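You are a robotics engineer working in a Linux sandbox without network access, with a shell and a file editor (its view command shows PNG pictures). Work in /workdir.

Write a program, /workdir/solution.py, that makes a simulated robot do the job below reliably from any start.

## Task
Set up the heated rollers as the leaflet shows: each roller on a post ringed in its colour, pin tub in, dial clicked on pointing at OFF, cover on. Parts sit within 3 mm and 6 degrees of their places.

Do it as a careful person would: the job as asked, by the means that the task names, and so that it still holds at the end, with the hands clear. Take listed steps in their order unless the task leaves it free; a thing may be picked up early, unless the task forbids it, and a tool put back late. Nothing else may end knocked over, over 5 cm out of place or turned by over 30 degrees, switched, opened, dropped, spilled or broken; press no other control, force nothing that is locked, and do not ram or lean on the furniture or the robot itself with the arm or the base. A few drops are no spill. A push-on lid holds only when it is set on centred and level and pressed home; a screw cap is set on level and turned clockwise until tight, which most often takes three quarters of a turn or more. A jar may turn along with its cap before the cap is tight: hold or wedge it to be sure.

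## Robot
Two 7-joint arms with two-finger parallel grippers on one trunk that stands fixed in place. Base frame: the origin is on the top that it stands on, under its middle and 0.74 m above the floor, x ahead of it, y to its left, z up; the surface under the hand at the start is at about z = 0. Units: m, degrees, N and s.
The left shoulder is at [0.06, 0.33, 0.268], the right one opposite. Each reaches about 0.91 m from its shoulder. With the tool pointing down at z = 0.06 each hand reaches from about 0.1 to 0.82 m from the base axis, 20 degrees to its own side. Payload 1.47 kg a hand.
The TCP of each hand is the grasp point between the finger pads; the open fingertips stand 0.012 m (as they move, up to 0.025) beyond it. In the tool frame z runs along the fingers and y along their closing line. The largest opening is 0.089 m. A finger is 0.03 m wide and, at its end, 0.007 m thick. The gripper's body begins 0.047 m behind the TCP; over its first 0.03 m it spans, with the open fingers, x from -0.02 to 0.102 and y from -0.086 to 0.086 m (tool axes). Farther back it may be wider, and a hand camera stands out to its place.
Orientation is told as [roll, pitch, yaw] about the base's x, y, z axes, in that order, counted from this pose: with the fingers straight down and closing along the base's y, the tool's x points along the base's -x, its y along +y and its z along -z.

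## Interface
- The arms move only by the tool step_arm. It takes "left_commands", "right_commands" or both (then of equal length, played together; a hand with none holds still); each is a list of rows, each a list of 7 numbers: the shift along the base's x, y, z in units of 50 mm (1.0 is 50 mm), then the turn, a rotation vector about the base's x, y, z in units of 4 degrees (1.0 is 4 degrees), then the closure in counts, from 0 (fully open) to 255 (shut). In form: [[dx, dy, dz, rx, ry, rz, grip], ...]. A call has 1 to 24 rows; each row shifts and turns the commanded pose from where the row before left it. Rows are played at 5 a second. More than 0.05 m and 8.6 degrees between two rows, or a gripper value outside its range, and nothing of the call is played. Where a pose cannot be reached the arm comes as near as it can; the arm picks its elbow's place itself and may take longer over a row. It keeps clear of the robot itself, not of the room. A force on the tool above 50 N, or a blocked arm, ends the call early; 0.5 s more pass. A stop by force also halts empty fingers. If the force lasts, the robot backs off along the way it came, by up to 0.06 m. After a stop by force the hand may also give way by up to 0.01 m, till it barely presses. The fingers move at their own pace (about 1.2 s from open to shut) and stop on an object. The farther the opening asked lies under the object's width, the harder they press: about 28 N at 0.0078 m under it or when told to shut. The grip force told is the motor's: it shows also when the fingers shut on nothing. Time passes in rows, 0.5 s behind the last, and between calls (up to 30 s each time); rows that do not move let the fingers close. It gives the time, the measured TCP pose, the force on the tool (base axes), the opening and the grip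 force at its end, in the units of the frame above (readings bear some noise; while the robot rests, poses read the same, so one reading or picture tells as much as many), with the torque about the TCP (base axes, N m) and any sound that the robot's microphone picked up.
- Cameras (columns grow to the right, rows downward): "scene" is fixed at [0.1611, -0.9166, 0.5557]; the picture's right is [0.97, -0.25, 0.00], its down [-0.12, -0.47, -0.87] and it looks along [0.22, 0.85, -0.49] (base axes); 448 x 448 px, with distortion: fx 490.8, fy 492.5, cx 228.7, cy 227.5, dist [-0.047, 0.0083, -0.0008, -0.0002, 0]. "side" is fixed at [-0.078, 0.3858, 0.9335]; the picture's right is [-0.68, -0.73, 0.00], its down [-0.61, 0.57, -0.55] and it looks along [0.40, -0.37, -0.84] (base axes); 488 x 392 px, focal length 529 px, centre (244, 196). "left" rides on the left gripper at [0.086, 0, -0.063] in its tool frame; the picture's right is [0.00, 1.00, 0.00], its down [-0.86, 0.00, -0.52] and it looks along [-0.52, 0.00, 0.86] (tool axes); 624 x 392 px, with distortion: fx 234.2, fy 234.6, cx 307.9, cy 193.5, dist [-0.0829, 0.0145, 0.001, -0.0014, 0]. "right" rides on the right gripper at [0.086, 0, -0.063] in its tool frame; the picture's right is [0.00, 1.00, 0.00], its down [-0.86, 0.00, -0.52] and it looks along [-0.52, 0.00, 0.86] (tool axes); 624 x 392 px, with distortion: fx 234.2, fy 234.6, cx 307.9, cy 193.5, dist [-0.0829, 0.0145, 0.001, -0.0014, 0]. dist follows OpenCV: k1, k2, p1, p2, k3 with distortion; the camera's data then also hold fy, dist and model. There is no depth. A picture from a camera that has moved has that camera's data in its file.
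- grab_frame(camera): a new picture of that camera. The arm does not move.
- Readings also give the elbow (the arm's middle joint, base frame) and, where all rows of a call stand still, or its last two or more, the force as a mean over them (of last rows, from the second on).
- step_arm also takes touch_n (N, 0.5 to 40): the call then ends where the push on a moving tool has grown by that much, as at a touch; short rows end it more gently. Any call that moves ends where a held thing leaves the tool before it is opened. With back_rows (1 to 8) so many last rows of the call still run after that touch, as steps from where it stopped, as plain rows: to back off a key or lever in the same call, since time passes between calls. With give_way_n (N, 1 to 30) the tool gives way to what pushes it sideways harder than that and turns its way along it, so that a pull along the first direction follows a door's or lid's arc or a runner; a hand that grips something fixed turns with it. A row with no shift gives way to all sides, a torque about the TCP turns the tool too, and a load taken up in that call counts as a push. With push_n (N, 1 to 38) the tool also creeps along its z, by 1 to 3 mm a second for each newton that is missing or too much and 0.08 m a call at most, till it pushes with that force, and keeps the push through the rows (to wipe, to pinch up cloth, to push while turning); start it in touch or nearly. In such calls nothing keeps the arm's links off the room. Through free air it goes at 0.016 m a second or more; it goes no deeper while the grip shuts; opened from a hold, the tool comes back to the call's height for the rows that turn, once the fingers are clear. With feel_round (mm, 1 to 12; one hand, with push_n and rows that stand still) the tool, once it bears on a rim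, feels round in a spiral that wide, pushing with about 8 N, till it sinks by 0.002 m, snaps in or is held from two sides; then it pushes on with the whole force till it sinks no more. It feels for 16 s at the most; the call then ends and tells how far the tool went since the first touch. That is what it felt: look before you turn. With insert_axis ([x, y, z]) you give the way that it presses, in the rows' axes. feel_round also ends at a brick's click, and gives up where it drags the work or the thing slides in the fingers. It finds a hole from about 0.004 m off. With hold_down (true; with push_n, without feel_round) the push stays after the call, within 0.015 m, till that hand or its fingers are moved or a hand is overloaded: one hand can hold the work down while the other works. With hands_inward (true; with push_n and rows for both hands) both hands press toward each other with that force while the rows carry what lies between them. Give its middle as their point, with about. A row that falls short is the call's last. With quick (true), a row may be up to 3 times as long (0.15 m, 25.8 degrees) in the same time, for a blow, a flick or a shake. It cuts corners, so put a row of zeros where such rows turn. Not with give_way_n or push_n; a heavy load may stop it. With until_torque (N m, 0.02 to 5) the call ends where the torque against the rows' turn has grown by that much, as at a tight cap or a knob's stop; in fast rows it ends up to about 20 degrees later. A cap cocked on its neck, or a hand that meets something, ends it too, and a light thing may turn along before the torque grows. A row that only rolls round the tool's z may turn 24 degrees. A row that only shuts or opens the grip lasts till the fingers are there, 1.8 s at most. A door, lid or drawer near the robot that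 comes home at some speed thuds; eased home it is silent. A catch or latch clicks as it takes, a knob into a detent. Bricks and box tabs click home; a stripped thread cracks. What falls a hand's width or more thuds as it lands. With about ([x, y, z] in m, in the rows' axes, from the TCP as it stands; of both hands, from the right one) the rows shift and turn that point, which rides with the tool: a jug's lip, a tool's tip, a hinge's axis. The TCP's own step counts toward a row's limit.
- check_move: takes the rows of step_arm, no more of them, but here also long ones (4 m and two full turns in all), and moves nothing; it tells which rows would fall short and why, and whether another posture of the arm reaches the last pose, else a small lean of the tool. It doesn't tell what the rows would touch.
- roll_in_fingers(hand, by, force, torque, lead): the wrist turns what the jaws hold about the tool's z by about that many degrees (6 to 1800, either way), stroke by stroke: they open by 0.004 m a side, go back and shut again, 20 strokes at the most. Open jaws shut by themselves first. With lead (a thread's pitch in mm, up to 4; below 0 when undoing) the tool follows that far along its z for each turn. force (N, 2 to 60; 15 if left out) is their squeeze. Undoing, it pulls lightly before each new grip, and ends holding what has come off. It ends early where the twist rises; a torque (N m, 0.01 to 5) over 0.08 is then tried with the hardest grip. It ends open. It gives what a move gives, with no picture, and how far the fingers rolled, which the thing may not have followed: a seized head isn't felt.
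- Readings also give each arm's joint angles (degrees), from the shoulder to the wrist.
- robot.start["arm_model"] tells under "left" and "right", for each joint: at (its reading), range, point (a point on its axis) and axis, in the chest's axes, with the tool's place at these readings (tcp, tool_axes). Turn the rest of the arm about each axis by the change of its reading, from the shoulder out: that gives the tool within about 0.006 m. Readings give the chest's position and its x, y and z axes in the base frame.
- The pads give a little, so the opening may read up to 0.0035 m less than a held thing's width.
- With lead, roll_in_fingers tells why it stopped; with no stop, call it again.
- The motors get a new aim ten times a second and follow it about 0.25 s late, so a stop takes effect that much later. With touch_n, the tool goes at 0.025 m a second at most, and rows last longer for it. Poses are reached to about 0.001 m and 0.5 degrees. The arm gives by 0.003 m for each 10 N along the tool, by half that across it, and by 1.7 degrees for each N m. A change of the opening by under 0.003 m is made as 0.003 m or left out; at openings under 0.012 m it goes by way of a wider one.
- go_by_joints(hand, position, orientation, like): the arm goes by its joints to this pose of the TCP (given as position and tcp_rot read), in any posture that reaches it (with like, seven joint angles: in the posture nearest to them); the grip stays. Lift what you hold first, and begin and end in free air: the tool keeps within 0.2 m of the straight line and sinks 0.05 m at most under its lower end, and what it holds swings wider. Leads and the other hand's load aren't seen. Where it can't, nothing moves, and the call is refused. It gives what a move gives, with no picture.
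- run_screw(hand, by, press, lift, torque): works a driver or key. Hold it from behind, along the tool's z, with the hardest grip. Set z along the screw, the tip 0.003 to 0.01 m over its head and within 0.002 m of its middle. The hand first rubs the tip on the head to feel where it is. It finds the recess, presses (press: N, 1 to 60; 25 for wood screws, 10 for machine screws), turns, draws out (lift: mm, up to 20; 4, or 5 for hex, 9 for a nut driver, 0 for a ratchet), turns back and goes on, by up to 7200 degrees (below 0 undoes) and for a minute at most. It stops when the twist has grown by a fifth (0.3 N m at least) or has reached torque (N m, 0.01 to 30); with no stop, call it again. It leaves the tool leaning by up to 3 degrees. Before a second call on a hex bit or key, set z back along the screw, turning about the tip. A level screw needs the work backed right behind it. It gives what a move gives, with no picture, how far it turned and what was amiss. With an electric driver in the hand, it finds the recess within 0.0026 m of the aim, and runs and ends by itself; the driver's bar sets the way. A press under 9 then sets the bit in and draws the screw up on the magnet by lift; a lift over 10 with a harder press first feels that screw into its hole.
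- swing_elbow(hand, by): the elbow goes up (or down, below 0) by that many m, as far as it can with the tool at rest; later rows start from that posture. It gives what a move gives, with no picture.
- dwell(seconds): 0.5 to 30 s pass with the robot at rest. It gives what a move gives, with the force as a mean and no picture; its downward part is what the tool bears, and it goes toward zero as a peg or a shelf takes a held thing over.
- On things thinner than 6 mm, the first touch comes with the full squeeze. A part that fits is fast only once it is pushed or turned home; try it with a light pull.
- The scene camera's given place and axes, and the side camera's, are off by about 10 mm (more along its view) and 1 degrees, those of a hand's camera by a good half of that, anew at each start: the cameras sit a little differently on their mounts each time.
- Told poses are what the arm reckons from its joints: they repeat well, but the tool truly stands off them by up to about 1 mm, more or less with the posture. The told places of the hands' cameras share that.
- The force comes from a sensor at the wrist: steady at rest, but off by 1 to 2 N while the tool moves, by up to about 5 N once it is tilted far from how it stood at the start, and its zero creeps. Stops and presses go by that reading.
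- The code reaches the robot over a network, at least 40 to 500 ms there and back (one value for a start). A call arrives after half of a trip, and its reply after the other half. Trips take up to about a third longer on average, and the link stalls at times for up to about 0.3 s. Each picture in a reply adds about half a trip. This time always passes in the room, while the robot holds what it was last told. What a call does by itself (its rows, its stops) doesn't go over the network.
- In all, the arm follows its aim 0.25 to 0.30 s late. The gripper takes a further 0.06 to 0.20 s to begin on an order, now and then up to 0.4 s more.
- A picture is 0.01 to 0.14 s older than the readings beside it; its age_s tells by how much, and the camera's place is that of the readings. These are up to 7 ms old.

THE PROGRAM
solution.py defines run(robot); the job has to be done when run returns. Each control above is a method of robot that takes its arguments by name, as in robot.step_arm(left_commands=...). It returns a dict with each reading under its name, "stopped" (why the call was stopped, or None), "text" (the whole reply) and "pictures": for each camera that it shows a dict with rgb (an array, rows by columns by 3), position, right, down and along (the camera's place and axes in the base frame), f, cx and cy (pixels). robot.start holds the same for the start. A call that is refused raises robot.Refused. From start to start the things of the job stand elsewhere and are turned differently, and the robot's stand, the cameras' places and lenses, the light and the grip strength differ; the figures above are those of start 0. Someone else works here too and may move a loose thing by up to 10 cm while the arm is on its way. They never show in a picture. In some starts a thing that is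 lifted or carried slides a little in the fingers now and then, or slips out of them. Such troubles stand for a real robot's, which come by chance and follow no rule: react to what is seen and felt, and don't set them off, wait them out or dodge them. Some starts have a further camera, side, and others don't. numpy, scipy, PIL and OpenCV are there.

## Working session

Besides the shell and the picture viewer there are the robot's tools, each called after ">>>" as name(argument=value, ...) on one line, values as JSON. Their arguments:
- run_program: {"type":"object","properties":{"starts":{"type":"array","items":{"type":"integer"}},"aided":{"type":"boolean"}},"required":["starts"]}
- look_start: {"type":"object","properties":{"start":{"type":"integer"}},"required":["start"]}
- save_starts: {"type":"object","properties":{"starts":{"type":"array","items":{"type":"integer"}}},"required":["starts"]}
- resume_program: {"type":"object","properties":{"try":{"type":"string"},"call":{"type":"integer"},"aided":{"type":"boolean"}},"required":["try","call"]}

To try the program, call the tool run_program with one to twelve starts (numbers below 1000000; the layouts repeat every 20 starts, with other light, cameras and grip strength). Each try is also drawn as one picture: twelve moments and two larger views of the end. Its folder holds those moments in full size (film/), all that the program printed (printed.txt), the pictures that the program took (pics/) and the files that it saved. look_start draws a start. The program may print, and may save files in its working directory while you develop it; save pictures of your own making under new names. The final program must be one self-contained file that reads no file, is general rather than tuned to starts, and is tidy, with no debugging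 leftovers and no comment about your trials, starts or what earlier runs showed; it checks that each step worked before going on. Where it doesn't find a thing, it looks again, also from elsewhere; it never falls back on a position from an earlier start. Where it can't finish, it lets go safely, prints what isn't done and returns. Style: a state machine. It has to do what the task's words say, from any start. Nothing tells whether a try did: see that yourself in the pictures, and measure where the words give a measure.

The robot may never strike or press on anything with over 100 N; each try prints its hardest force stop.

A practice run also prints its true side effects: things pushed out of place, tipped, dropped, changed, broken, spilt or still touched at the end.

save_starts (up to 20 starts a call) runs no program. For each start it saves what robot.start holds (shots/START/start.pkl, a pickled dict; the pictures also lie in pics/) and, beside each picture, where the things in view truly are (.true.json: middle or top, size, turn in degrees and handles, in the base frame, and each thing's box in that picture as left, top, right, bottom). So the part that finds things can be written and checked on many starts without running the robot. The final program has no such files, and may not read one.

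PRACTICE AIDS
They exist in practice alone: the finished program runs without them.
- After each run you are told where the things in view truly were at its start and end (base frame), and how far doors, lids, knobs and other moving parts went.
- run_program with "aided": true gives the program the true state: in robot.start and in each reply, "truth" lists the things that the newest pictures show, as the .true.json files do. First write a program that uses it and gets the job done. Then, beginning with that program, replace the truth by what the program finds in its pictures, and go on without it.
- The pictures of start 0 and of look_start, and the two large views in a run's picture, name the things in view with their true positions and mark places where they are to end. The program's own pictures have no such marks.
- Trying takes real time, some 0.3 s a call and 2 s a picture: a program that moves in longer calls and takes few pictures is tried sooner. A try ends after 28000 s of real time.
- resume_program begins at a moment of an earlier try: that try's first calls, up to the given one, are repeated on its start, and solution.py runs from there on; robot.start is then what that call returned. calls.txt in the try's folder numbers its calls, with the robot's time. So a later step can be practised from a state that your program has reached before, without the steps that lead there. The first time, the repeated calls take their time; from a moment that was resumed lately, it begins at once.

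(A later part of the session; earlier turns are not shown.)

```bash
cd /workdir/dev; cat src/00_head.py src/10_geometry.py src/20_gripper.py src/30_view.py
```

```text
from functools import lru_cache
from itertools import chain, islice

import cv2
import numpy as np
from scipy.ndimage import binary_dilation
from scipy.spatial.transform import Rotation

# ---------------------------------------------------------------- geometry

X_AXIS, Y_AXIS, UP = np.eye(3)


def unit(v):
    v = np.asarray(v, float)
    return v / np.maximum(np.linalg.norm(v, axis=-1, keepdims=True), 1e-12)


def turn(rotvec):
    return Rotation.from_rotvec(rotvec).as_matrix()


def turn_between(a, b):
    """The shortest rotation that takes the unit vector a to b."""
    axis = np.cross(a, b)
    angle = np.arctan2(np.linalg.norm(axis), a @ b)
    if np.linalg.norm(axis) < 1e-9:
        axis = np.cross(a, np.eye(3)[np.argmin(np.abs(a))])
    return turn(unit(axis) * angle)


def degrees_between(a, b):
    return float(np.degrees(np.arccos(np.clip(unit(a) @ unit(b), -1, 1))))


def circle(count):
    angle = (np.arange(count) + 0.5) * 2 * np.pi / count
    return np.c_[np.cos(angle), np.sin(angle), np.zeros(count)]


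def grid(*axes):
    return np.stack(np.meshgrid(*axes, indexing="ij"), -1).reshape(-1, len(axes))


class Pose:
    """A place p and axes R (as columns)."""

    def __init__(self, p=(0, 0, 0), R=np.eye(3)):
        self.p = np.array(p, float)
        self.R = np.array(R, float)

    @staticmethod
    def flat(x, y, yaw, z=0.0):
        return Pose((x, y, z), turn(UP * yaw))

    def __matmul__(self, other):
        return Pose(self.at(other.p), self.R @ other.R)

    def at(self, points):
        return np.asarray(points) @ self.R.T + self.p

    def local(self, points):
        return (np.asarray(points) - self.p) @ self.R

    def inverse(self):
        return Pose(-self.p @ self.R, self.R.T)

    def shifted(self, by):
        return Pose(self.p + by, self.R)

    def nudged(self, step):
        """Shifted by step[:3] and turned about its own place by step[3:]."""
        return Pose(self.p + step[:3], turn(step[3:6]) @ self.R)

    def step_to(self, other):
        return np.r_[other.p - self.p, Rotation.from_matrix(other.R @ self.R.T).as_rotvec()]

    @property
    def axis(self):
        return self.R[:, 2]

    @property
    def tilt(self):
        return degrees_between(self.axis, UP)


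def outside_distance(excess):
    """Signed distance of a box-like solid from the excess over each of its half sizes."""
    return np.linalg.norm(np.maximum(excess, 0), axis=-1) + np.minimum(excess.max(-1), 0)


class Box:
    def __init__(self, frame, low, high):
        self.half = (np.array(high) - low) / 2
        self.pose = frame @ Pose((np.array(high) + low) / 2)
        self.radius = np.linalg.norm(self.half)

    def distance(self, points):
        return outside_distance(np.abs(self.pose.local(points)) - self.half)

    def corners(self):
        return self.pose.at(grid(*[(-h, h) for h in self.half]))

    def skin(self, spacing):
        counts = np.ceil(2 * self.half / spacing).astype(int) + 1
        points = grid(*[np.linspace(-h, h, n) for h, n in zip(self.half, counts)])
        return self.pose.at(points[(np.abs(points) > self.half - 1e-9).any(1)])


class Cylinder:
    """Stands along its frame's z axis, from low to high."""

    def __init__(self, frame, radius, low, high):
        self.half = np.array([radius, (high - low) / 2])
        self.pose = frame @ Pose(UP * (high + low) / 2)
        self.radius = np.linalg.norm(self.half)

    def distance(self, points):
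        q = self.pose.local(points)
        return outside_distance(np.stack([np.hypot(q[..., 0], q[..., 1]), np.abs(q[..., 2])], -1) - self.half)

    def corners(self):
        rim = circle(20) * self.half[0]
        return self.pose.at(np.r_[rim - UP * self.half[1], rim + UP * self.half[1]])

    def skin(self, spacing):
        rim = circle(int(2 * np.pi * self.half[0] / spacing) + 4) * self.half[0]
        levels = np.linspace(-self.half[1], self.half[1], int(2 * self.half[1] / spacing) + 2)
        return self.pose.at(np.concatenate([rim + UP * z for z in levels] + [np.outer(levels[[0, -1]], UP)]))


def rod(start, end, radius):
    length = np.linalg.norm(end - start)
    return Cylinder(Pose(start, turn_between(UP, (end - start) / length)), radius, 0, length)


def distances(solids, points, far=0.05):
    """Each point's distance from the nearest solid; anything over far reads as far."""
    flat = points.reshape(-1, 3)
    nearest = np.full(len(flat), far)
    if len(flat):
        low, high = flat.min(0), flat.max(0)
        squares = (flat ** 2).sum(1)
        for solid in solids:
            centre, reach = solid.pose.p, solid.radius + far
            if np.linalg.norm(centre - np.clip(centre, low, high)) < reach:
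                near = np.flatnonzero(squares - 2 * flat @ centre < reach ** 2 - centre @ centre)
                nearest[near] = np.minimum(nearest[near], solid.distance(flat[near]))
    return nearest.reshape(points.shape[:-1])


def solve_robust(misfit, start, prior, scale, rounds=4):
    """Gauss-Newton that ignores misfits far over scale; prior(x) gives misfits in standard deviations."""
    x = np.array(start, float)
    for _ in range(rounds):
        r, s = misfit(x), prior(x)
        steps = np.eye(len(x)) * 1e-5
        J = np.stack([misfit(x + d) - r for d in steps], 1) / 1e-5
        S = np.stack([prior(x + d) - s for d in steps], 1) / 1e-5
        w = 1 / (1 + (r / scale) ** 2) ** 2
        x -= np.linalg.solve(J.T @ (J * w[:, None]) + S.T @ S, J.T @ (w * r) + S.T @ s)
    return x


# ---------------------------------------------------------------- the gripper's shape

FULL_OPENING = 0.089
TOOL_DOWN = np.diag([-1.0, 1.0, -1.0])
KNUCKLE_LENGTH = 0.055


def knuckle_angle(opening):
    return np.arcsin((opening / 2 - 0.009) / KNUCKLE_LENGTH)


def tip_reach(opening):
    """How far the fingertips stand beyond the TCP."""
    return KNUCKLE_LENGTH * np.cos(knuckle_angle(opening)) - 0.030


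def link_bar(start, end, half_width, half_thickness):
    start, end = np.r_[0, start], np.r_[0, end]
    frame = Pose(start, turn_between(UP, unit(end - start)))
    low = np.array([-half_width, -half_thickness, -0.003])
    return Box(frame, low, -low + UP * np.linalg.norm(end - start))


def finger_solids(opening):
    """Both fingers with their links, in the tool frame."""
    y, tip = opening / 2, tip_reach(opening)
    swing = knuckle_angle(opening) + np.radians(40)
    hub = np.array([0.035, -0.091])
    bulge = hub + 0.047 * np.array([np.sin(swing), np.cos(swing)])
    inner, outer = np.array([y + 0.011, tip - 0.046]), np.array([y + 0.026, tip - 0.061])
    one = [Box(Pose(), (-0.016, y, tip - 0.040), (0.016, y + 0.007, tip)),
           Box(Pose(), (-0.008, y + 0.007, tip - 0.045), (0.008, y + 0.0135, tip - 0.009)),
           link_bar(inner, (0.020, -0.076), 0.015, 0.008),
           link_bar(inner, outer, 0.007, 0.008),
           link_bar(outer, bulge, 0.006, 0.006),
           link_bar(bulge, hub, 0.006, 0.006)]
    other_side = Pose(R=turn(UP * np.pi))
    return one + [Box(other_side @ box.pose, -box.half, box.half) for box in one]


PALM_SOLIDS = [Box(Pose(), (-0.016, -0.038, -0.062), (0.016, 0.038, -0.047)),
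               Box(Pose(), (-0.022, -0.052, -0.085), (0.022, 0.052, -0.062)),
               Box(Pose(), (-0.032, -0.052, -0.110), (0.032, 0.052, -0.085))]
WRIST_SOLIDS = [Cylinder(Pose(), 0.043, -0.180, -0.110),
                Box(Pose(), (-0.062, -0.016, -0.135), (-0.030, 0.016, -0.085)),
                Box(Pose(), (0.070, -0.014, -0.082), (0.104, 0.014, -0.047)),
                rod(np.array([0.086, 0, -0.068]), np.array([0.030, 0, -0.135]), 0.007)]


@lru_cache(maxsize=None)
def gripper_skin(opening_mm):
    """Points on the hand, in the tool frame."""
    fingers = finger_solids(opening_mm / 1000)
    tips = [box.skin(0.0055) for box in fingers[0:2] + fingers[6:8]]
    rest = [solid.skin(0.016) for solid in fingers[2:6] + fingers[8:] + PALM_SOLIDS + WRIST_SOLIDS]
    points = np.concatenate(tips + rest)
    return points[distances(PALM_SOLIDS + WRIST_SOLIDS, points) > -0.002]


# ---------------------------------------------------------------- pictures

HUES = {"pink": (336, 19, 0.24), "purple": (266, 24, 0.28), "teal": (181, 24, 0.26),
        "yellow": (45, 10, 0.60), "wood": (29, 13, 0.25), "blue": (220, 15, 0.55)}


def ramp(value, low, high):
    return np.clip((value - low) / (high - low), 0, 1)


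def neutral_gain(pictures):
    """Channel gains that turn the pale parts of these pictures grey."""
    pixels = np.concatenate([picture["rgb"][::3, ::3].reshape(-1, 3) for picture in pictures]) / 255
    top = pixels.max(1)
    pale = pixels[(top > 0.5) & (top < 0.98) & (top - pixels.min(1) < 0.25 * top)]
    if len(pale) < 100:
        return np.ones(3)
    return 1 / np.median(pale / pale.mean(1, keepdims=True), axis=0)


class Camera:
    """What is learnt about one hand camera: its colour cast and how it truly sits on its mount."""

    def __init__(self, gain):
        self.gain = gain
        self.correction = np.zeros(6)
        self.calibrated = False


class View:
    """One picture of a hand camera. tool is the TCP's pose; links are the robot's solids that may show in it."""

    def __init__(self, picture, camera, tool, opening, links=()):
        self.camera, self.tool, self.opening, self.links = camera, tool, opening, links
        self.rgb = picture["rgb"]
        axes = np.c_[picture["right"], picture["down"], picture["along"]]
        self.told = Pose(picture["position"], Rotation.from_matrix(axes).as_matrix())
        self.focal = np.array([picture["f"], picture.get("fy", picture["f"])], float)
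        self.centre = np.array([picture["cx"], picture["cy"]], float)
        self.dist = np.array(picture.get("dist", np.zeros(5)), float)
        self.size = np.array(self.rgb.shape[1::-1])
        self.cache = {}

    def eye(self, correction=None):
        correction = self.camera.correction if correction is None else correction
        return self.told @ Pose(correction[:3], turn(correction[3:]))

    def project(self, points, eye=None):
        q = (eye or self.eye()).local(points)
        depth = np.maximum(q[..., 2], 1e-3)
        x, y = q[..., 0] / depth, q[..., 1] / depth
        k1, k2, p1, p2, k3 = self.dist
        r = np.minimum(x * x + y * y, 4.0)
        bend = 1 + r * (k1 + r * (k2 + r * k3))
        return np.stack([x * bend + 2 * p1 * x * y + p2 * (r + 2 * x * x),
                         y * bend + p1 * (r + 2 * y * y) + 2 * p2 * x * y], -1) * self.focal + self.centre

    def on_level(self, pixels, z):
        """Where the pixels' lines of sight meet the height z."""
        matrix = np.array([[self.focal[0], 0, self.centre[0]], [0, self.focal[1], self.centre[1]], [0, 0, 1]])
        plain = cv2.undistortPoints(np.array(pixels, float).reshape(-1, 1, 2), matrix, self.dist).reshape(-1, 2)
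        eye = self.eye()
        rays = np.c_[plain, np.ones(len(plain))] @ eye.R.T
        return eye.p + rays * ((z - eye.p[2]) / np.minimum(rays[:, 2], -1e-3))[:, None]

    def channel(self, name):
        if name not in self.cache:
            self.cache[name] = self.compute(name).astype(np.float32)
        return self.cache[name]

    def compute(self, name):
        if name == "colour":
            return self.rgb / 255 * self.camera.gain
        if name == "hsv":
            return cv2.cvtColor(cv2.GaussianBlur(self.channel("colour"), (0, 0), 0.7), cv2.COLOR_RGB2HSV)
        hue, saturation, value = self.channel("hsv").transpose(2, 0, 1)
        if name == "white":
            return value * (1 - saturation)
        if name == "dark":
            return -0.5 * np.log(value + 0.06)
        if name == "grey":
            return ramp(saturation, 0.36, 0.26) * ramp(value, 0.1, 0.16)
        if name == "roller":
            return np.max([self.channel(colour) for colour in ("pink", "purple", "teal")], 0)
        if name == "pale":
            return self.channel("grey") * ramp(value, 0.55, 0.7)
        if name == "black":
            dark = cv2.morphologyEx(self.channel("dark"), cv2.MORPH_CLOSE, np.ones((5, 5)))
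            return ramp(cv2.morphologyEx(dark, cv2.MORPH_TOPHAT, np.ones((51, 51))), 0.1, 0.25)
        if name == "spark":
            return cv2.morphologyEx(self.channel("white"), cv2.MORPH_TOPHAT, np.ones((7, 7)))
        middle, spread, least = HUES[name]
        off = np.abs((hue - middle + 180) % 360 - 180)
        return (ramp(off, spread + 4, spread - 4) * ramp(saturation, least - 0.06, least + 0.06)
                * ramp(value, 0.05, 0.10))

    def free(self):
        """1 where the picture is neither hidden by the robot nor at its border."""
        key = ("free", self.camera.calibrated)
        if key not in self.cache:
            rows, columns = self.size[::-1] // 8
            ground = self.on_level(grid(np.arange(rows), np.arange(columns))[:, ::-1] * 8 + 3.5, 0)
            hidden = np.zeros(len(ground), bool)
            for link in self.links:
                hidden |= crosses(link, ground, self.eye().p, 0)
            mask = cv2.resize(np.uint8(~hidden).reshape(rows, columns), tuple(self.size), 0, 0, 0, cv2.INTER_NEAREST)
            for solid in finger_solids(self.opening) + PALM_SOLIDS:
                pixels = np.clip(self.project(self.tool.at(solid.corners())), -2000, 2000)
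                cv2.fillConvexPoly(mask, cv2.convexHull(np.round(pixels).astype(np.int32)), 0)
            width = 5 if self.camera.calibrated else 41
            mask = cv2.erode(mask, np.ones((width, width), np.uint8))
            mask[:3], mask[-3:], mask[:, :3], mask[:, -3:] = 0, 0, 0, 0
            self.cache[key] = mask.astype(np.float32)
        return self.cache[key]

    def read(self, name, points):
        return sample(self.channel(name), self.project(points))

    def sees(self, points, solids=(), margin=0.0005):
        """Which points lie in the picture with none of the solids before them."""
        seen = sample(self.free(), self.project(points)) > 0.99
        eye = self.eye().p
        for solid in solids:
            index = np.flatnonzero(seen)
            if len(index):
                seen[index] = ~crosses(solid, points[index], eye, margin)
        return seen


def crosses(solid, points, eye, margin):
    """Whether the lines from the points to the eye pass through the solid."""
    start, end = solid.pose.local(points), solid.pose.local(eye)
    along = end - start
    along[np.abs(along) < 1e-9] = 1e-9
    round_solid = isinstance(solid, Cylinder)
    half = (solid.half[[0, 0, 1]] if round_solid else solid.half) + margin
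    first, second = (-half - start) / along, (half - start) / along
    enter, leave = np.minimum(first, second).max(1), np.maximum(first, second).min(1)
    if round_solid:
        a, b = (along[:, :2] ** 2).sum(1), (along[:, :2] * start[:, :2]).sum(1)
        root = np.sqrt(np.maximum(b * b - a * ((start[:, :2] ** 2).sum(1) - half[0] ** 2), 0))
        enter, leave = np.maximum(enter, (-b - root) / a), np.minimum(leave, (-b + root) / a)
    return np.maximum(enter, 0.002 / np.linalg.norm(along, axis=1)) < np.minimum(leave, 1)


def sample(image, pixels):
    flat = np.clip(pixels.reshape(-1, 2), -9, 9999).astype(np.float32)
    count = len(flat)
    flat = np.concatenate([flat, np.zeros((1024 - count % 1024, 2), np.float32)]).reshape(-1, 1024, 2)
    values = cv2.remap(image, flat, None, cv2.INTER_LINEAR, borderMode=cv2.BORDER_REPLICATE)
    return values.reshape((-1,) + image.shape[2:])[:count].reshape(pixels.shape[:-1] + image.shape[2:])


class Outline:
    """Points on a thing's edge in its own frame, with the edge's direction, the way out of it,
    and the channel that is higher inside than outside."""

    def __init__(self, points, tangents, outward, channel):
        self.points, self.channel = points, channel
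        self.tangents = np.broadcast_to(tangents, points.shape)
        self.outward = np.broadcast_to(outward, points.shape)


def disc_outline(centre, radius, channel, count=24):
    ring = circle(count)
    return Outline(centre + ring * radius, np.cross(UP, ring), ring, channel)


def line_outline(start, end, outward, channel, count):
    share = np.linspace(0.06, 0.94, count)[:, None]
    return Outline(start + share * (end - start), unit(end - start), np.array(outward, float), channel)


def cylinder_outlines(eye, radius, low, high, channel, ends=(True, True), bevel=0.001):
    """The silhouette of a cylinder on the z axis as seen from eye."""
    ring = circle(28)
    facing, distance = ring @ eye > radius, np.hypot(eye[0], eye[1])
    outlines = []
    for z, sign, wanted in ((low, -1, ends[0]), (high, 1, ends[1])):
        rim = ring[facing != (sign * (eye[2] - z) > 0)]
        if wanted and len(rim):
            from_side = np.abs(rim @ eye - radius)[:, None] > abs(eye[2] - z)
            points = rim * radius + UP * z - bevel * np.where(from_side, rim, sign * UP)
            outlines.append(Outline(points, np.cross(UP, rim), rim + sign * UP, channel))
    if distance > radius * 1.05:
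        for sign in (-1, 1):
            side = turn(UP * sign * np.arccos(radius / distance)) @ unit([eye[0], eye[1], 0])
            count = int(np.clip((high - low) / 0.005, 3, 12))
            outlines.append(line_outline(side * radius + UP * low, side * radius + UP * high, side, channel, count))
    return outlines


def box_outlines(eye, low, high, channel, spacing=0.004):
    """The silhouette of an upright box as seen from eye."""
    bounds = np.array([low, high], float)
    outlines = []
    for i, j, k in ((0, 1, 2), (1, 2, 0), (2, 0, 1)):
        for side_i, side_j in grid((0, 1), (0, 1)):
            outward, start = np.zeros(3), bounds[0].copy()
            outward[[i, j]] = 2 * side_i - 1, 2 * side_j - 1
            start[[i, j]] = bounds[side_i, i], bounds[side_j, j]
            facing = (eye - start) * outward > 0
            if facing[i] != facing[j]:
                end = start.copy()
                end[k] = bounds[1, k]
                outlines.append(line_outline(start, end, outward, channel, int((end[k] - start[k]) / spacing) + 1))
    return outlines


def rectangle_outlines(frame, half, channel):
    """The edges of a rectangle that lies in the frame's x-y plane."""
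    outlines = []
    for i, sign in grid((0, 1), (-1, 1)):
        outward, along = frame.R[:, i] * sign, frame.R[:, 1 - i] * half[1 - i]
        middle = frame.p + outward * half[i]
        outlines.append(line_outline(middle - along, middle + along, outward, channel, 24))
    return outlines


class Silhouette:
    """The points of a thing's outlines that a view should show, with their pixels and the way out across them."""

    def __init__(self, view, pose, outlines, solids=()):
        self.view = view
        points, tangents, outward = (np.concatenate([getattr(o, name) for o in outlines])
                                     for name in ("points", "tangents", "outward"))
        seen = view.sees(pose.at(points), solids)
        self.points, self.channels = points[seen], np.concatenate([[o.channel] * len(o.points) for o in outlines])[seen]
        self.least = np.where(np.isin(self.channels, list(HUES)), 0.35, 0.07)
        self.pixels, ahead, beyond = view.project(pose.at([points, points + 1e-4 * tangents, points + 1e-4 * outward]))[:, seen]
        self.normals = unit((ahead - self.pixels)[:, ::-1] * (1, -1))
        self.normals *= np.where(((beyond - self.pixels) * self.normals).sum(1) < 0, -1, 1)[:, None]

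    def read(self, pixels):
        """Each point's channel at its row of pixels."""
        values = np.zeros(pixels.shape[:2])
        for name in np.unique(self.channels):
            values[self.channels == name] = sample(self.view.channel(name), pixels[self.channels == name])
        return values

    def contrast(self, points):
        """How sharp the outline is in the picture, for each of several places of its points."""
        pixels, out = self.view.project(points).transpose(1, 0, 2), 1.5 * self.normals[:, None]
        drop = self.read(pixels - out) - self.read(pixels + out)
        return np.clip(drop / (2.5 * self.least[:, None]), -0.5, 1).sum(0)


def search(pose, outlines, views, steps, solids=(), pivot=None):
    """The pose at which the views show the sharpest outline, of those that these steps of the pivot give."""
    frame = pose @ (pivot or Pose(R=pose.R.T))
    turns, scores = turn(steps[:, 3:]), -0.01 * np.linalg.norm(steps, axis=1)
    for view in views:
        silhouette = Silhouette(view, pose, outlines(pose.local(view.eye().p)), solids)
        points = frame.local(pose.at(silhouette.points))
        scores += silhouette.contrast(frame.at(points @ turns.transpose(0, 2, 1) + steps[:, None, :3]))
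    best = scores.argmax()
    return frame @ Pose(steps[best, :3], turns[best]) @ frame.inverse() @ pose


def span(half, step):
    return np.arange(-half, half + step / 2, step)


class Edges:
    """Where a view shows the edges that a thing at this pose should have, searched within reach pixels."""

    def __init__(self, view, pose, outlines, reach, solids=()):
        silhouette = Silhouette(view, pose, outlines, solids)
        points, pixels, normals = silhouette.points, silhouette.pixels, silhouette.normals
        self.view, self.expected = view, len(points)

        offsets = span(reach + 1.5, 0.5)
        profiles = silhouette.read(pixels[:, None] + offsets[:, None] * normals[:, None])
        offsets = offsets[3:-3]
        drop = profiles[:, :-6] + profiles[:, 1:-5] - profiles[:, 5:-1] - profiles[:, 6:]
        best = np.argmax(drop * (1 - 0.4 * (offsets / reach) ** 2), 1)
        strong = drop[np.arange(len(best)), best] / 2 > silhouette.least

        # The colour's change across the edge, summed up, places it to a fraction of a pixel.
        found = offsets[best]
        for _ in range(2):
            across = found[:, None] + span(2.25, 0.5)
            colours = sample(view.channel("colour"), pixels[:, None] + across[..., None] * normals[:, None])
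            outside = colours[:, -2:].mean(1, keepdims=True)
            change = colours[:, :2].mean(1, keepdims=True) - outside
            share = ((colours - outside) * change).sum(2) / ((change ** 2).sum(2) + 1e-6)
            found = found + np.clip(0.5 * share.sum(1) - 2.5, -1, 1)
        good = strong & (sample(view.free(), pixels + (found[:, None] + 1) * normals) > 0.99)
        self.points, self.normals = points[good], normals[good]
        self.targets = ((pixels * normals).sum(1) + found)[good]

    def misfit(self, pose, eye=None):
        return (self.view.project(pose.at(self.points), eye) * self.normals).sum(1) - self.targets


class Fit:
    """A pose drawn onto the edges of several views. support is the share of its outline that they show."""

    def __init__(self, pose, outlines, views, spread, solids=(), reaches=(6, 4, 2.5, 2), pivot=None):
        """spread is how far the pose may be off, along and about the axes of the pivot, a frame on the thing;
        without one, along and about those of the base."""
        pivot = pivot or Pose(R=pose.R.T)
        start = pose @ pivot

        def prior(step):
            return (start.step_to(pose.nudged(step) @ pivot).reshape(2, 3) @ start.R).ravel() / spread

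        for reach in reaches:
            edges = [Edges(view, pose, outlines(pose.local(view.eye().p)), reach, solids) for view in views]
            step = solve_robust(lambda x: np.concatenate([e.misfit(pose.nudged(x)) for e in edges]),
                                np.zeros(6), prior, 0.6 * reach, 3)
            pose = pose.nudged(step)
        self.pose = pose
        self.hits = np.array([(np.abs(e.misfit(pose)) < 1.2).sum() for e in edges])
        self.expected = np.array([e.expected for e in edges])
        self.support = self.hits.sum() / max(self.expected.sum(), 12)
```

```bash
cd /workdir/dev; cat src/40_heater.py src/45_room.py src/50_parts.py
```

```text
# ---------------------------------------------------------------- the heater

TABLE_LOW, TABLE_HIGH = np.array([-0.02, -0.9]), np.array([0.72, 0.9])
BOARD_TOP = 0.008

# The heater's frame lies on the table under its middle: x toward the controls, y toward the pink row.
BODY_HALF, BODY_TOP = np.array([0.1675, 0.1025]), 0.042
PLATE_MIDDLE, PLATE_HALF, PLATE_TOP = np.array([-0.0425, 0, 0]), np.array([0.115, 0.090]), 0.050
POST_TOP, POST_CHAMFER = 0.102, 0.0025
POST_RADIUS = {"pink": 0.012, "purple": 0.009, "teal": 0.006}
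RING_RADIUS = {"pink": 0.022, "purple": 0.019, "teal": 0.0155}
POSTS = ([("pink", PLATE_MIDDLE + (0.070 * k, 0.056, 0)) for k in (-1, 0, 1)]
         + [("purple", PLATE_MIDDLE + (0.056 * k, -0.002, 0)) for k in (-1.5, -0.5, 0.5, 1.5)]
         + [("teal", PLATE_MIDDLE + (0.056 * k, -0.058, 0)) for k in (-1.5, -0.5, 0.5, 1.5)])
WELL, WELL_RADIUS, WELL_TOP = np.array([0.123, 0.052, 0]), 0.028, 0.054
SPINDLE, SPINDLE_TOP = np.array([0.123, -0.050, 0]), 0.052
OFF_DIRECTION = Y_AXIS


def heater_solids(pose):
    solids = [Box(pose, np.r_[-BODY_HALF, 0], np.r_[BODY_HALF, BODY_TOP]),
              Box(pose @ Pose(PLATE_MIDDLE), np.r_[-PLATE_HALF, BODY_TOP], np.r_[PLATE_HALF, PLATE_TOP]),
              Cylinder(pose @ Pose(WELL), WELL_RADIUS, BODY_TOP, WELL_TOP),
              Cylinder(pose @ Pose(SPINDLE), 0.003, BODY_TOP, SPINDLE_TOP)]
    return solids + post_solids(pose)


def post_solids(pose, top=POST_TOP):
    return [Cylinder(pose @ Pose(place), POST_RADIUS[colour], PLATE_TOP, top) for colour, place in POSTS]


def heater_outlines(eye):
    outlines = []
    for colour, place in POSTS:
        outlines.append(disc_outline(place + UP * PLATE_TOP, RING_RADIUS[colour], colour))
        tip = disc_outline(place + UP * (POST_TOP - POST_CHAMFER), POST_RADIUS[colour], "white", 16)
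        far = tip.outward @ (eye - place) < 0
        outlines.append(Outline(tip.points[far], tip.tangents[far], tip.outward[far], "white"))
    for i, sign in grid((0, 1), (-1, 1)):
        outward, half = np.eye(3)[i] * sign, np.eye(3)[1 - i] * PLATE_HALF[1 - i]
        middle = PLATE_MIDDLE + outward * PLATE_HALF[i]
        middle = middle + UP * (BODY_TOP if (eye - middle) @ outward > 0 else PLATE_TOP - 0.001)
        outlines.append(line_outline(middle - half, middle + half, outward, "dark", 24))
    return outlines


class Chart:
    """A grid over the table on which views are laid out at some height."""

    def __init__(self, cell, low=TABLE_LOW, high=TABLE_HIGH):
        self.cell, self.low = cell, np.array(low, float)
        axes = [np.arange(a, b, cell) for a, b in zip(low, high)]
        self.shape = tuple(len(axis) for axis in axes)
        self.xy = grid(*axes)

    def lay(self, views, z, channel, best=False):
        """A channel's mean over the views that show each cell at height z, or its highest value."""
        points = np.c_[self.xy, np.full(len(self.xy), z)]
        seen = np.array([view.sees(points) for view in views])
        values = np.array([view.read(channel, points) for view in views]) * seen
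        chart = values.max(0) if best else values.sum(0) / np.maximum(seen.sum(0), 1)
        return chart.reshape(self.shape).astype(np.float32)

    def well_seen(self, views, z):
        points = np.c_[self.xy, np.full(len(self.xy), z)]
        seen = np.uint8(np.sum([view.sees(points) for view in views], 0) >= 2).reshape(self.shape)
        width = int(0.1 / self.cell)
        return cv2.erode(seen, np.ones((width, width), np.uint8), borderValue=0)

    def outside(self, solids, z):
        points = np.c_[self.xy, np.full(len(self.xy), z)]
        return (distances(solids, points) > 0.004).reshape(self.shape).astype(np.float32)

    def read(self, chart, points):
        return sample(chart, ((points[..., :2] - self.low) / self.cell)[..., ::-1])

    def matches(self, terms, yaws, allowed=1):
        """Yields scores and flat poses for a pattern, the best first.
        terms are (chart, points in the thing's frame, weight)."""
        scores = np.zeros((len(yaws),) + self.shape, np.float32)
        for score, yaw in zip(scores, yaws):
            for chart, points, weight in terms:
                cells = np.round(points @ turn(UP * yaw).T / self.cell).astype(int)[:, :2]
                half = np.abs(cells).max()
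                kernel = np.zeros((2 * half + 1, 2 * half + 1), np.float32)
                np.add.at(kernel, tuple((cells + half).T), weight / len(cells))
                score += cv2.filter2D(chart, -1, kernel, borderType=cv2.BORDER_CONSTANT)
        best, best_yaw = (scores.max(0) * allowed).ravel(), scores.argmax(0).ravel()
        while True:
            i = best.argmax()
            yield float(best[i]), Pose.flat(*self.xy[i], yaws[best_yaw[i]])
            best[np.linalg.norm(self.xy - self.xy[i], axis=1) < 0.025] = 0

    def match(self, terms, yaws):
        return next(self.matches(terms, yaws))


def spot_heater(views):
    """The heater's rough pose from the pattern of its rings, or None."""
    chart = Chart(0.004)
    terms = []
    for colour, radius in RING_RADIUS.items():
        seen = chart.lay(views, PLATE_TOP, colour)
        rings = [place + circle(8) * radius * 0.7 for other, place in POSTS if other == colour]
        terms.append((cv2.GaussianBlur(seen, (0, 0), 0.8), np.concatenate(rings), 1 / 3))
    score, pose = chart.match(terms, np.radians(np.arange(0, 360, 3)))
    return pose if score > 0.3 else None


def fit_heater(pose, views, spread, solids=(), reaches=(6, 4, 2.5, 2)):
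    return Fit(pose, heater_outlines, views, spread, post_solids(pose, POST_TOP - 0.006) + list(solids), reaches)


def calibrate(camera, views, pose, pose_spread):
    """Find how the camera sits on its mount from its views of the heater. Gives the heater's fit."""
    spread = np.r_[pose_spread, [0.006] * 3, [0.012] * 3] / 6
    state = np.r_[np.zeros(6), camera.correction]
    posts = post_solids(pose, POST_TOP - 0.006)
    for reach in (14, 10, 7, 4, 2.5, 2):
        now = pose.nudged(state[:6])
        camera.correction = state[6:]
        edges = [Edges(view, now, heater_outlines(now.local(view.eye().p)), reach, posts) for view in views]
        state = solve_robust(
            lambda x: np.concatenate([e.misfit(pose.nudged(x[:6]), e.view.eye(x[6:])) for e in edges]),
            state, lambda x: x / spread, 0.6 * reach)
        posts = post_solids(pose.nudged(state[:6]), POST_TOP - 0.006)
    camera.correction, camera.calibrated = state[6:], True
    return fit_heater(pose.nudged(state[:6]), views, [1e-4] * 6, reaches=(2,))


# ---------------------------------------------------------------- what else stands on the table

TABLE = Box(Pose(), (-0.5, -1.2, -0.2), (1, 1.2, 0))
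BACK_WALL = Box(Pose(), (0.69, -1.2, 0), (1, 1.2, 1.2))
ANY_CLUTTER = [Box(Pose(), (0, -1, 0), (0.7, 1, 0.16)), Box(Pose(), (0.57, -0.45, 0), (0.7, 0.45, 0.27))]

# Half sizes and heights: of the bins with the colour and height of the cloth in them, and of the boards.
BINS = [((0.145, 0.115), 0.090, "pink", 0.16), ((0.150, 0.080), 0.050, "blue", 0.09)]
BOARDS = [(0.140, 0.125), (0.115, 0.125)]

# The leaflet's frame lies under the middle of its lower edge; the sheet leans back along x.
SHEET_HALF, SHEET_SLOPE = np.array([0.1485, 0.210]), np.radians(62)
SHEET = Pose(R=turn(-Y_AXIS * SHEET_SLOPE)) @ Pose((SHEET_HALF[0], 0, 0.002))
FLAT_SPREAD = np.array([0.01, 0.01, 1e-4, 1e-4, 1e-4, 0.05])


def border(half, out):
    """Points all round a rectangle, that far outside it."""
    return np.concatenate([edge.points for edge in rectangle_outlines(Pose(), np.add(half, out), None)])


def find_leaflet(views, chart, wood):
    foot = line_outline(-Y_AXIS * SHEET_HALF[1], Y_AXIS * SHEET_HALF[1], -X_AXIS, None, 40).points
    ends = grid((0.01, 0.02, 0.03, 0.04), (-1, 1), (0,))
    behind = np.r_[foot + 0.008 * X_AXIS, foot + 0.04 * X_AXIS, ends * (1, SHEET_HALF[1] - 0.008, 0)]
    paper = chart.lay(views, 0.03, "pale") * chart.outside([BACK_WALL], 0.03)
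    terms = [(wood, foot - 0.008 * X_AXIS, 0.3), (wood, ends * (1, SHEET_HALF[1] + 0.008, 0), 0.2),
             (wood, behind, -0.5), (paper, np.r_[foot + 0.03 * X_AXIS, foot + 0.07 * X_AXIS], 0.5)]
    score, pose = chart.match(terms, np.radians(np.arange(-24, 25, 1.5)))
    if score < 0.6:
        return ANY_CLUTTER[1:]
    pose = Fit(pose, lambda eye: rectangle_outlines(SHEET, SHEET_HALF, "white"), views, FLAT_SPREAD).pose
    return [Box(pose @ SHEET, np.r_[-SHEET_HALF, -0.02], np.r_[SHEET_HALF, 0]),
            Box(pose, (0.07, -SHEET_HALF[1], 0), (0.2, SHEET_HALF[1], 0.12))]


def find_bin(views, chart, wood, half, top, cloth, cloth_top):
    white = chart.lay(views, top, "white")
    inside = np.r_[border(half, -0.04), border(half, -0.06)]
    terms = [(white, border(half, -0.002), 1), (white, border(half, 0.008), -1), (wood, border(half, -0.008), -0.3),
             (wood, border(half, 0.008), 0.3), (chart.lay(views, top, cloth), inside, 0.4)]
    score, pose = chart.match(terms, np.radians(np.arange(-12, 13, 3)))
    if score < 0.3:
        return []
    pose = Fit(pose, lambda eye: rectangle_outlines(Pose(UP * top), half, "white"), views, FLAT_SPREAD).pose
    half = np.array(half)
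    return [Box(pose, np.r_[-half, 0], np.r_[half, top]), Box(pose, np.r_[0.03 - half, 0], np.r_[half - 0.03, cloth_top])]


def find_board(views, chart, wood, half, taken):
    grey = chart.lay(views, BOARD_TOP, "grey", best=True) * chart.outside(taken, 0.004) * (1 - wood)
    terms = [(grey, np.r_[border(half, -0.005), border(half, -0.03)], 0.7), (wood, border(half, 0.006), 0.3)]
    score, pose = chart.match(terms, np.radians(np.arange(-12, 13, 3)))
    return [Box(pose, np.r_[np.negative(half), 0], np.r_[half, BOARD_TOP])] if score > 0.7 else []


def find_furnishings(views, heater):
    """The solids of the leaflet and the bins, those of the boards, and places where the table is bare."""
    chart = Chart(0.004)
    wood = chart.lay(views, 0, "wood", best=True)
    tall = find_leaflet(views, chart, wood)
    for sizes in BINS:
        tall += find_bin(views, chart, wood, *sizes)
    boards = []
    for half in BOARDS:
        boards += find_board(views, chart, wood, half, tall + boards + heater_solids(heater))
    places = grid(np.arange(0.12, 0.63, 0.03), np.arange(-0.57, 0.58, 0.03), [0.0])
    bare = chart.read(cv2.erode(cv2.medianBlur(wood, 5), np.ones((23, 23))), places) > 0.5
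    on_board = distances(boards, places[:, None] + circle(8) * 0.045 + UP * 0.004).max(1) < 0
    return tall, boards, np.r_[places[bare], places[on_board] + UP * BOARD_TOP]


# ---------------------------------------------------------------- the parts

# A part's frame lies in the middle of its underside, with z toward its top and x toward its mark, if it has one.
RING = circle(8)
NEARBY = grid(span(0.012, 0.0015), span(0.012, 0.0015), *[[0]] * 4)
WORK_LOW, WORK_HIGH = np.array([0.03, -0.68]), np.array([0.68, 0.68])


class Kind:
    """A round part: its size, the colour channel that shows it, and where it belongs on the heater."""

    # In steps of 15 degrees about its axis: where it can be gripped, and which turns leave it looking the same.
    grips, alike = range(24), range(24)
    yaws, grip_low = [0], 0

    def __init__(self, name, radius, height, channel, seats):
        self.name, self.radius, self.height, self.channel, self.seats = name, radius, height, channel, seats
        self.width = 2 * radius
        levels = np.linspace(0.004, height - 0.004, 5)
        self.core = np.concatenate([RING[k % 2::2] * radius * 0.6 + UP * z for k, z in enumerate(levels)])

    def solids(self, pose):
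        return [Cylinder(pose, self.radius, 0, self.height)]

    def outlines(self, eye):
        return cylinder_outlines(eye, self.radius, 0, self.height, self.channel)

    def doubt(self, view, points):
        """How far what the view shows at these points is neither for nor against this part being there."""
        return np.maximum(0, view.read("roller", points) - view.read(self.channel, points)) * 0.85

    def flipped(self, pose):
        return pose @ Pose(UP * self.height, turn(X_AXIS * np.pi))

    def end_patches(self, view, pose, solids, inner, outer):
        """For each end that the view shows well: 1 for the top or -1 for the underside, a weight, and
        the points of two circles on it."""
        eye = view.eye().p
        for sign, z in ((1, self.height), (-1, 0)):
            middle = pose.at(UP * z)
            facing = sign * pose.axis @ unit(eye - middle)
            pixels_per_mm = facing * view.focal[0] * 0.001 / np.linalg.norm(eye - middle)
            circles = pose.at([circle(24) * inner + UP * z, circle(24) * outer + UP * z])
            if pixels_per_mm > 0.25 and view.sees(circles.reshape(-1, 3), solids).mean() > 0.9:
                yield sign, pixels_per_mm, circles

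    def top_pattern(self, chart, views, level):
        """The chart terms that show such a part standing on this level, if its colour alone won't do."""
        return []

    def confirm(self, pose, views, solids):
        return presence(self, pose.at(self.core), views, solids)[0].mean() > 0.7

    def find_mark(self, pose, views, solids):
        """The pose turned about its axis so that x points at the part's mark; None if no mark is seen.
        A part without a mark gets its y level."""
        return pose @ Pose(R=turn(UP * np.arctan2(pose.R[2, 1], pose.R[2, 0])))


class Roller(Kind):
    DOT_RADIUS = 0.004

    def __init__(self, colour, radius):
        seats = [Pose(place + UP * PLATE_TOP) for other, place in POSTS if other == colour]
        super().__init__(colour + " roller", radius, 0.068, colour, seats)
        self.mouth = POST_TOP - PLATE_TOP

    def outlines(self, eye):
        dot = [disc_outline(UP * self.height, self.DOT_RADIUS, "white", 8)] if eye[2] > self.height + 0.04 else []
        return super().outlines(eye) + dot

    def top_evidence(self, pose, views, solids):
        """Above 0 if the closed end, with its white dot, is where the pose has the top."""
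        evidence = 0
        for view in views:
            for sign, weight, circles in self.end_patches(view, pose, solids, 0.0015, 0.008):
                dot, rest = np.median(view.read("white", circles), axis=1)
                evidence += sign * weight * np.clip((dot - rest - 0.08) / 0.08, -1, 1)
        return evidence


class Tub(Kind):
    BODY_RADIUS, LID_LOW, LABEL_HEIGHT = 0.023, 0.042, 0.033

    def __init__(self):
        super().__init__("pin tub", 0.024, 0.050, "yellow", [Pose(WELL + UP * BODY_TOP, turn(-UP * np.pi / 2))])
        self.mouth = WELL_TOP - BODY_TOP

    def outlines(self, eye):
        return (cylinder_outlines(eye, self.BODY_RADIUS, 0, self.LID_LOW, "yellow", (True, False))
                + cylinder_outlines(eye, self.radius, self.LID_LOW, self.height, "white"))

    def doubt(self, view, points):
        return view.read("pale", points) * 0.95

    def top_pattern(self, chart, views, level):
        white = chart.lay(views, level + self.height, "white")
        yellow = chart.lay(views, level + 0.01, "yellow", best=True)
        return [(white, np.r_[RING * 0.008, circle(16) * 0.019], 1), (white, circle(24) * 0.036, -1),
                (yellow, circle(16) * 0.018, 0.3)]

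    def confirm(self, pose, views, solids):
        foot = pose.at(circle(24) * 0.02 + UP * 0.016)
        return np.max([view.read("yellow", foot) * view.sees(foot, solids) for view in views], 0).mean() > 0.15

    def top_evidence(self, pose, views, solids):
        """Above 0 if the white lid is where the pose has the top."""
        evidence = 0
        for view in views:
            outward = unit(pose.local(view.eye().p) * (1, 1, 0)) * self.BODY_RADIUS
            bands = pose.at([outward + UP * 0.004, outward + UP * (self.height - 0.004)])
            if view.sees(bands, solids).all():
                evidence += 0.5 * (view.read("yellow", bands) @ (1, -1))
            for sign, weight, circles in self.end_patches(view, pose, solids, 0.005, 0.015):
                evidence += sign * weight * (1 - 2 * view.read("yellow", circles).mean())
        return evidence


class Dial(Kind):
    alike, yaws = [0], np.radians(np.arange(0, 360, 15))
    POINTER = np.outer(np.linspace(0.006, 0.014, 5), X_AXIS)

    def __init__(self):
        pointing = turn_between(X_AXIS, OFF_DIRECTION)
        super().__init__("dial", 0.017, 0.018, "black", [Pose(SPINDLE + UP * BODY_TOP, pointing)])
        self.mouth = SPINDLE_TOP - BODY_TOP

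    def outlines(self, eye):
        return cylinder_outlines(eye, self.radius - 0.0003, 0, self.height, "dark")

    def top_pattern(self, chart, views, level):
        dark, spark = chart.lay(views, level + self.height / 2, "dark"), chart.lay(views, level + self.height, "spark")
        blank = np.array([point for point in np.r_[RING * 0.006, circle(16) * 0.012] if point[0] < 0.002 or abs(point[1]) > 0.006])
        return [(dark, blank, 0.5), (dark, circle(24) * 0.028, -0.5), (spark, self.POINTER, 1), (spark, blank, -3),
                (spark, circle(24) * 0.022, -3)]

    def confirm(self, pose, views, solids):
        return presence(self, pose.at(self.core), views, solids)[0].mean() > 0.55 and self.top_evidence(pose, views, solids) > 0

    def top_evidence(self, pose, views, solids):
        """Above 0 if the white pointer is on the end where the pose has the top."""
        evidence = 0
        for view in views:
            for sign, weight, circles in self.end_patches(view, pose, solids, 0.008, 0.012):
                white = view.read("white", circles).mean(0)
                evidence += sign * weight * np.clip((white.max() - np.median(white) - 0.08) / 0.08, -1, 1)
        return evidence

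    def find_mark(self, pose, views, solids):
        face = grid(*[np.arange(-0.0156, 0.0157, 0.0004)] * 2, [self.height])
        face = face[np.hypot(face[:, 0], face[:, 1]) < 0.0145]
        lines = []
        for view in views:
            distance = np.linalg.norm(view.eye().p - pose.p)
            if pose.axis @ (view.eye().p - pose.p) > 0.35 * distance and view.sees(pose.at(face), solids).mean() > 0.8:
                white = view.read("white", pose.at(face))
                white -= np.median(white)
                weights = ramp(white, 0.35 * white.max(), 0.7 * white.max())
                weights *= np.linalg.norm(face - face[white.argmax()], axis=1) < 0.013
                if white.max() > 0.12:
                    sizes, axes = np.linalg.eigh(np.cov(face[:, :2].T, aweights=weights))
                    line = axes[:, 1] * np.sign(axes[:, 1] @ (weights @ face[:, :2]))
                    lines += [line / distance ** 3] * int(sizes[1] > 3 * sizes[0])
        if not lines:
            return None
        x, y = np.sum(lines, 0)
        return pose @ Pose(R=turn(UP * np.arctan2(y, x)))


class Cover(Kind):
    grips, alike = [0, 12], [0, 12]
    yaws, grip_low = np.radians(np.arange(0, 180, 6)), 0.085
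    HALF, ROOF = np.array([0.120, 0.095]), 0.085
    HANDLE_LOW, HANDLE_HIGH = np.array([-0.0345, -0.0087, 0.085]), np.array([0.0345, 0.0087, 0.1125])

    def __init__(self):
        super().__init__("cover", 0.0088, 0.113, "pale", [Pose(PLATE_MIDDLE + UP * BODY_TOP)])
        self.mouth = PLATE_TOP - BODY_TOP
        self.core = grid(np.linspace(-0.028, 0.028, 7), (-0.003, 0.003), (0.093, 0.106))

    def solids(self, pose):
        return [Box(pose, np.r_[-self.HALF, 0], np.r_[self.HALF, self.ROOF]),
                Box(pose, self.HANDLE_LOW, self.HANDLE_HIGH)]

    def outlines(self, eye):
        return box_outlines(eye, self.HANDLE_LOW, self.HANDLE_HIGH, "white")

    def doubt(self, view, points):
        return np.zeros(points.shape[:-1])

    def top_pattern(self, chart, views, level):
        white = chart.lay(views, level + 0.104, "white")
        return [(white, self.core, 1), (white, border(self.HANDLE_HIGH[:2], 0.016), -1)]

    def top_evidence(self, pose, views, solids):
        return 9.0

    def find_mark(self, pose, views, solids):
        return pose


ROLLERS = [Roller("pink", 0.019), Roller("purple", 0.016), Roller("teal", 0.0125)]
TUB, DIAL, COVER = Tub(), Dial(), Cover()
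KINDS = ROLLERS + [TUB, DIAL, COVER]


def presence(kind, points, views, solids):
    """How far the views agree that the points lie within such a part, and how many views tell."""
    votes, voices = np.zeros((2, len(points)))
    for view in views:
        seen = view.sees(points, solids)
        votes += seen * view.read(kind.channel, points)
        voices += seen * (1 - kind.doubt(view, points))
    return votes / np.maximum(voices, 0.5), voices


def fit_part(kind, pose, views, solids, shift=0.006, lean=0.2, reaches=(6, 4, 2.5, 2)):
    return Fit(pose, kind.outlines, views, [shift] * 3 + [lean] * 3, solids, reaches)


def rested(kind, pose):
    """The pose made to stand or lie exactly on the table or a board, or None if it is far from that."""
    tilt = 90 * round(pose.tilt / 90)
    middle = pose.at(UP * kind.height / 2)
    half = kind.radius if tilt == 90 else kind.height / 2
    height = half + BOARD_TOP * (middle[2] - half > BOARD_TOP / 2)
    if abs(tilt - pose.tilt) > 6 or abs(height - middle[2]) > 0.005:
        return None
    axis = unit(pose.axis * (1 - UP if tilt == 90 else UP))
    return Pose(np.r_[middle[:2], height], turn_between(pose.axis, axis) @ pose.R) @ Pose(-UP * kind.height / 2)


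def refit_part(kind, pose, views, solids, reaches=(6, 4, 2.5, 2)):
    """Fit a part whose pose is nearly known; one that rests flat is kept so."""
    flat = rested(kind, pose)
    spread = [0.003, 0.003, 1e-4, 1e-3, 1e-3, 0.05] if flat else [0.001] * 3 + [0.03] * 3
    return Fit(flat or pose, kind.outlines, views, spread, solids, reaches)


def propose_anyhow(kind, views, solids, blocked):
    """Yields likely poses of a round part, from the space that the views agree to be filled by its colour.
    The caller may add solids to blocked meanwhile."""
    cell, shape = 0.006, (108, 228, 24)
    points = grid(*[np.arange(n) for n in shape]) * cell + np.r_[WORK_LOW, cell / 2]
    coarse = points.reshape(shape + (3,))[1::3, 1::3, 1::3]
    share, voices = presence(kind, coarse.reshape(-1, 3), views, ())
    likely = binary_dilation(((share > 0.3) & (share * voices > 0.7)).reshape(coarse.shape[:3]), np.ones((3, 3, 3)))
    index = np.flatnonzero(np.kron(likely, np.ones((3, 3, 3), bool)))
    index = index[distances(solids, points[index]) > 0]
    share, voices = presence(kind, points[index], views, solids)
    filled = np.zeros(len(points))
    filled[index] = np.minimum(share, 1) * ramp(share * voices, 0.7, 1.5)
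    index = index[filled[index] > 0.6]

    tilts = [np.eye(3)] + [turn(axis * np.radians(tilt)) for tilt in (20, 40, 60, 75, 90) for axis in circle(tilt // 4 + 2)]
    middle = UP * kind.height / 2
    offsets = np.round((kind.core - middle) @ np.transpose(tilts, (0, 2, 1)) / cell).astype(int)
    cells = np.stack(np.unravel_index(index, shape), 1)[:, None, None] + offsets
    scores = filled[np.ravel_multi_index(cells.T, shape, mode="clip")].T.mean(2)
    axis_z = np.array(tilts)[:, 2, 2]
    lowest = points[index, 2:] - axis_z * kind.height / 2 - np.sqrt(1 - axis_z ** 2) * kind.radius
    scores -= 2 * np.clip(lowest, 0, 0.06) + 0.03 * (axis_z < 1) + (lowest < -0.005)
    best = scores.max(1, initial=0)
    for _ in range(len(kind.seats) + 8):
        best[distances(blocked, points[index]) < 0.6 * min(kind.radius, kind.height / 2)] = 0
        if best.max(initial=0) < 0.55:
            return
        i = best.argmax()
        best[np.linalg.norm(points[index] - points[index[i]], axis=1) < 0.012] = 0
        yield Pose(points[index[i]], tilts[scores[i].argmax()]) @ Pose(-middle)


def propose_standing(kind, views, solids):
    """Yields likely poses of a part that stands on the table, a board or the heater, from the look of its top."""
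    chart = Chart(0.003, WORK_LOW - 0.05, WORK_HIGH + 0.05)
    proposals = []
    for level in (BOARD_TOP * 0.7, BODY_TOP + 0.002):
        terms = kind.top_pattern(chart, views, level)
        if terms:
            allowed = chart.outside(solids, level + 0.013) * chart.well_seen(views, level + kind.height)
            proposals += [(score, pose.shifted(UP * level))
                          for score, pose in islice(chart.matches(terms, kind.yaws, allowed), 4) if score > 0.12]
    yield from (pose for _, pose in sorted(proposals, key=lambda proposal: -proposal[0]))


def find_parts(kind, count, views, solids, others):
    """Up to count poses of such parts. solids may hide them; others are the solids of the parts already known."""
    found, blocked = [], list(others)
    proposals = propose_standing(kind, views, solids)
    if kind is not COVER:
        proposals = chain(proposals, propose_anyhow(kind, views, solids, blocked))
    for pose in proposals:
        around = solids + blocked
        pose = search(pose, kind.outlines, views, NEARBY, around)
        pose = fit_part(kind, pose, views, around, 0.003, 0.05, (5, 4, 3)).pose
        fit = max((fit_part(kind, way, views, around, reaches=(4, 3, 2, 2)) for way in (pose, kind.flipped(pose))),
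                  key=lambda fit: kind.top_evidence(fit.pose, views, around))
        core = fit.pose.at(kind.core)
        if (fit.support > 0.45 and (fit.hits >= 8).sum() >= 2 and kind.confirm(fit.pose, views, solids)
                and distances(blocked + [TABLE], core).min() > 0):
            pose = refit_part(kind, fit.pose, views, around, (3, 2)).pose
            found.append(kind.find_mark(pose, views, around) or pose)
            blocked += kind.solids(pose)
            if len(found) == count:
                break
    return found
```

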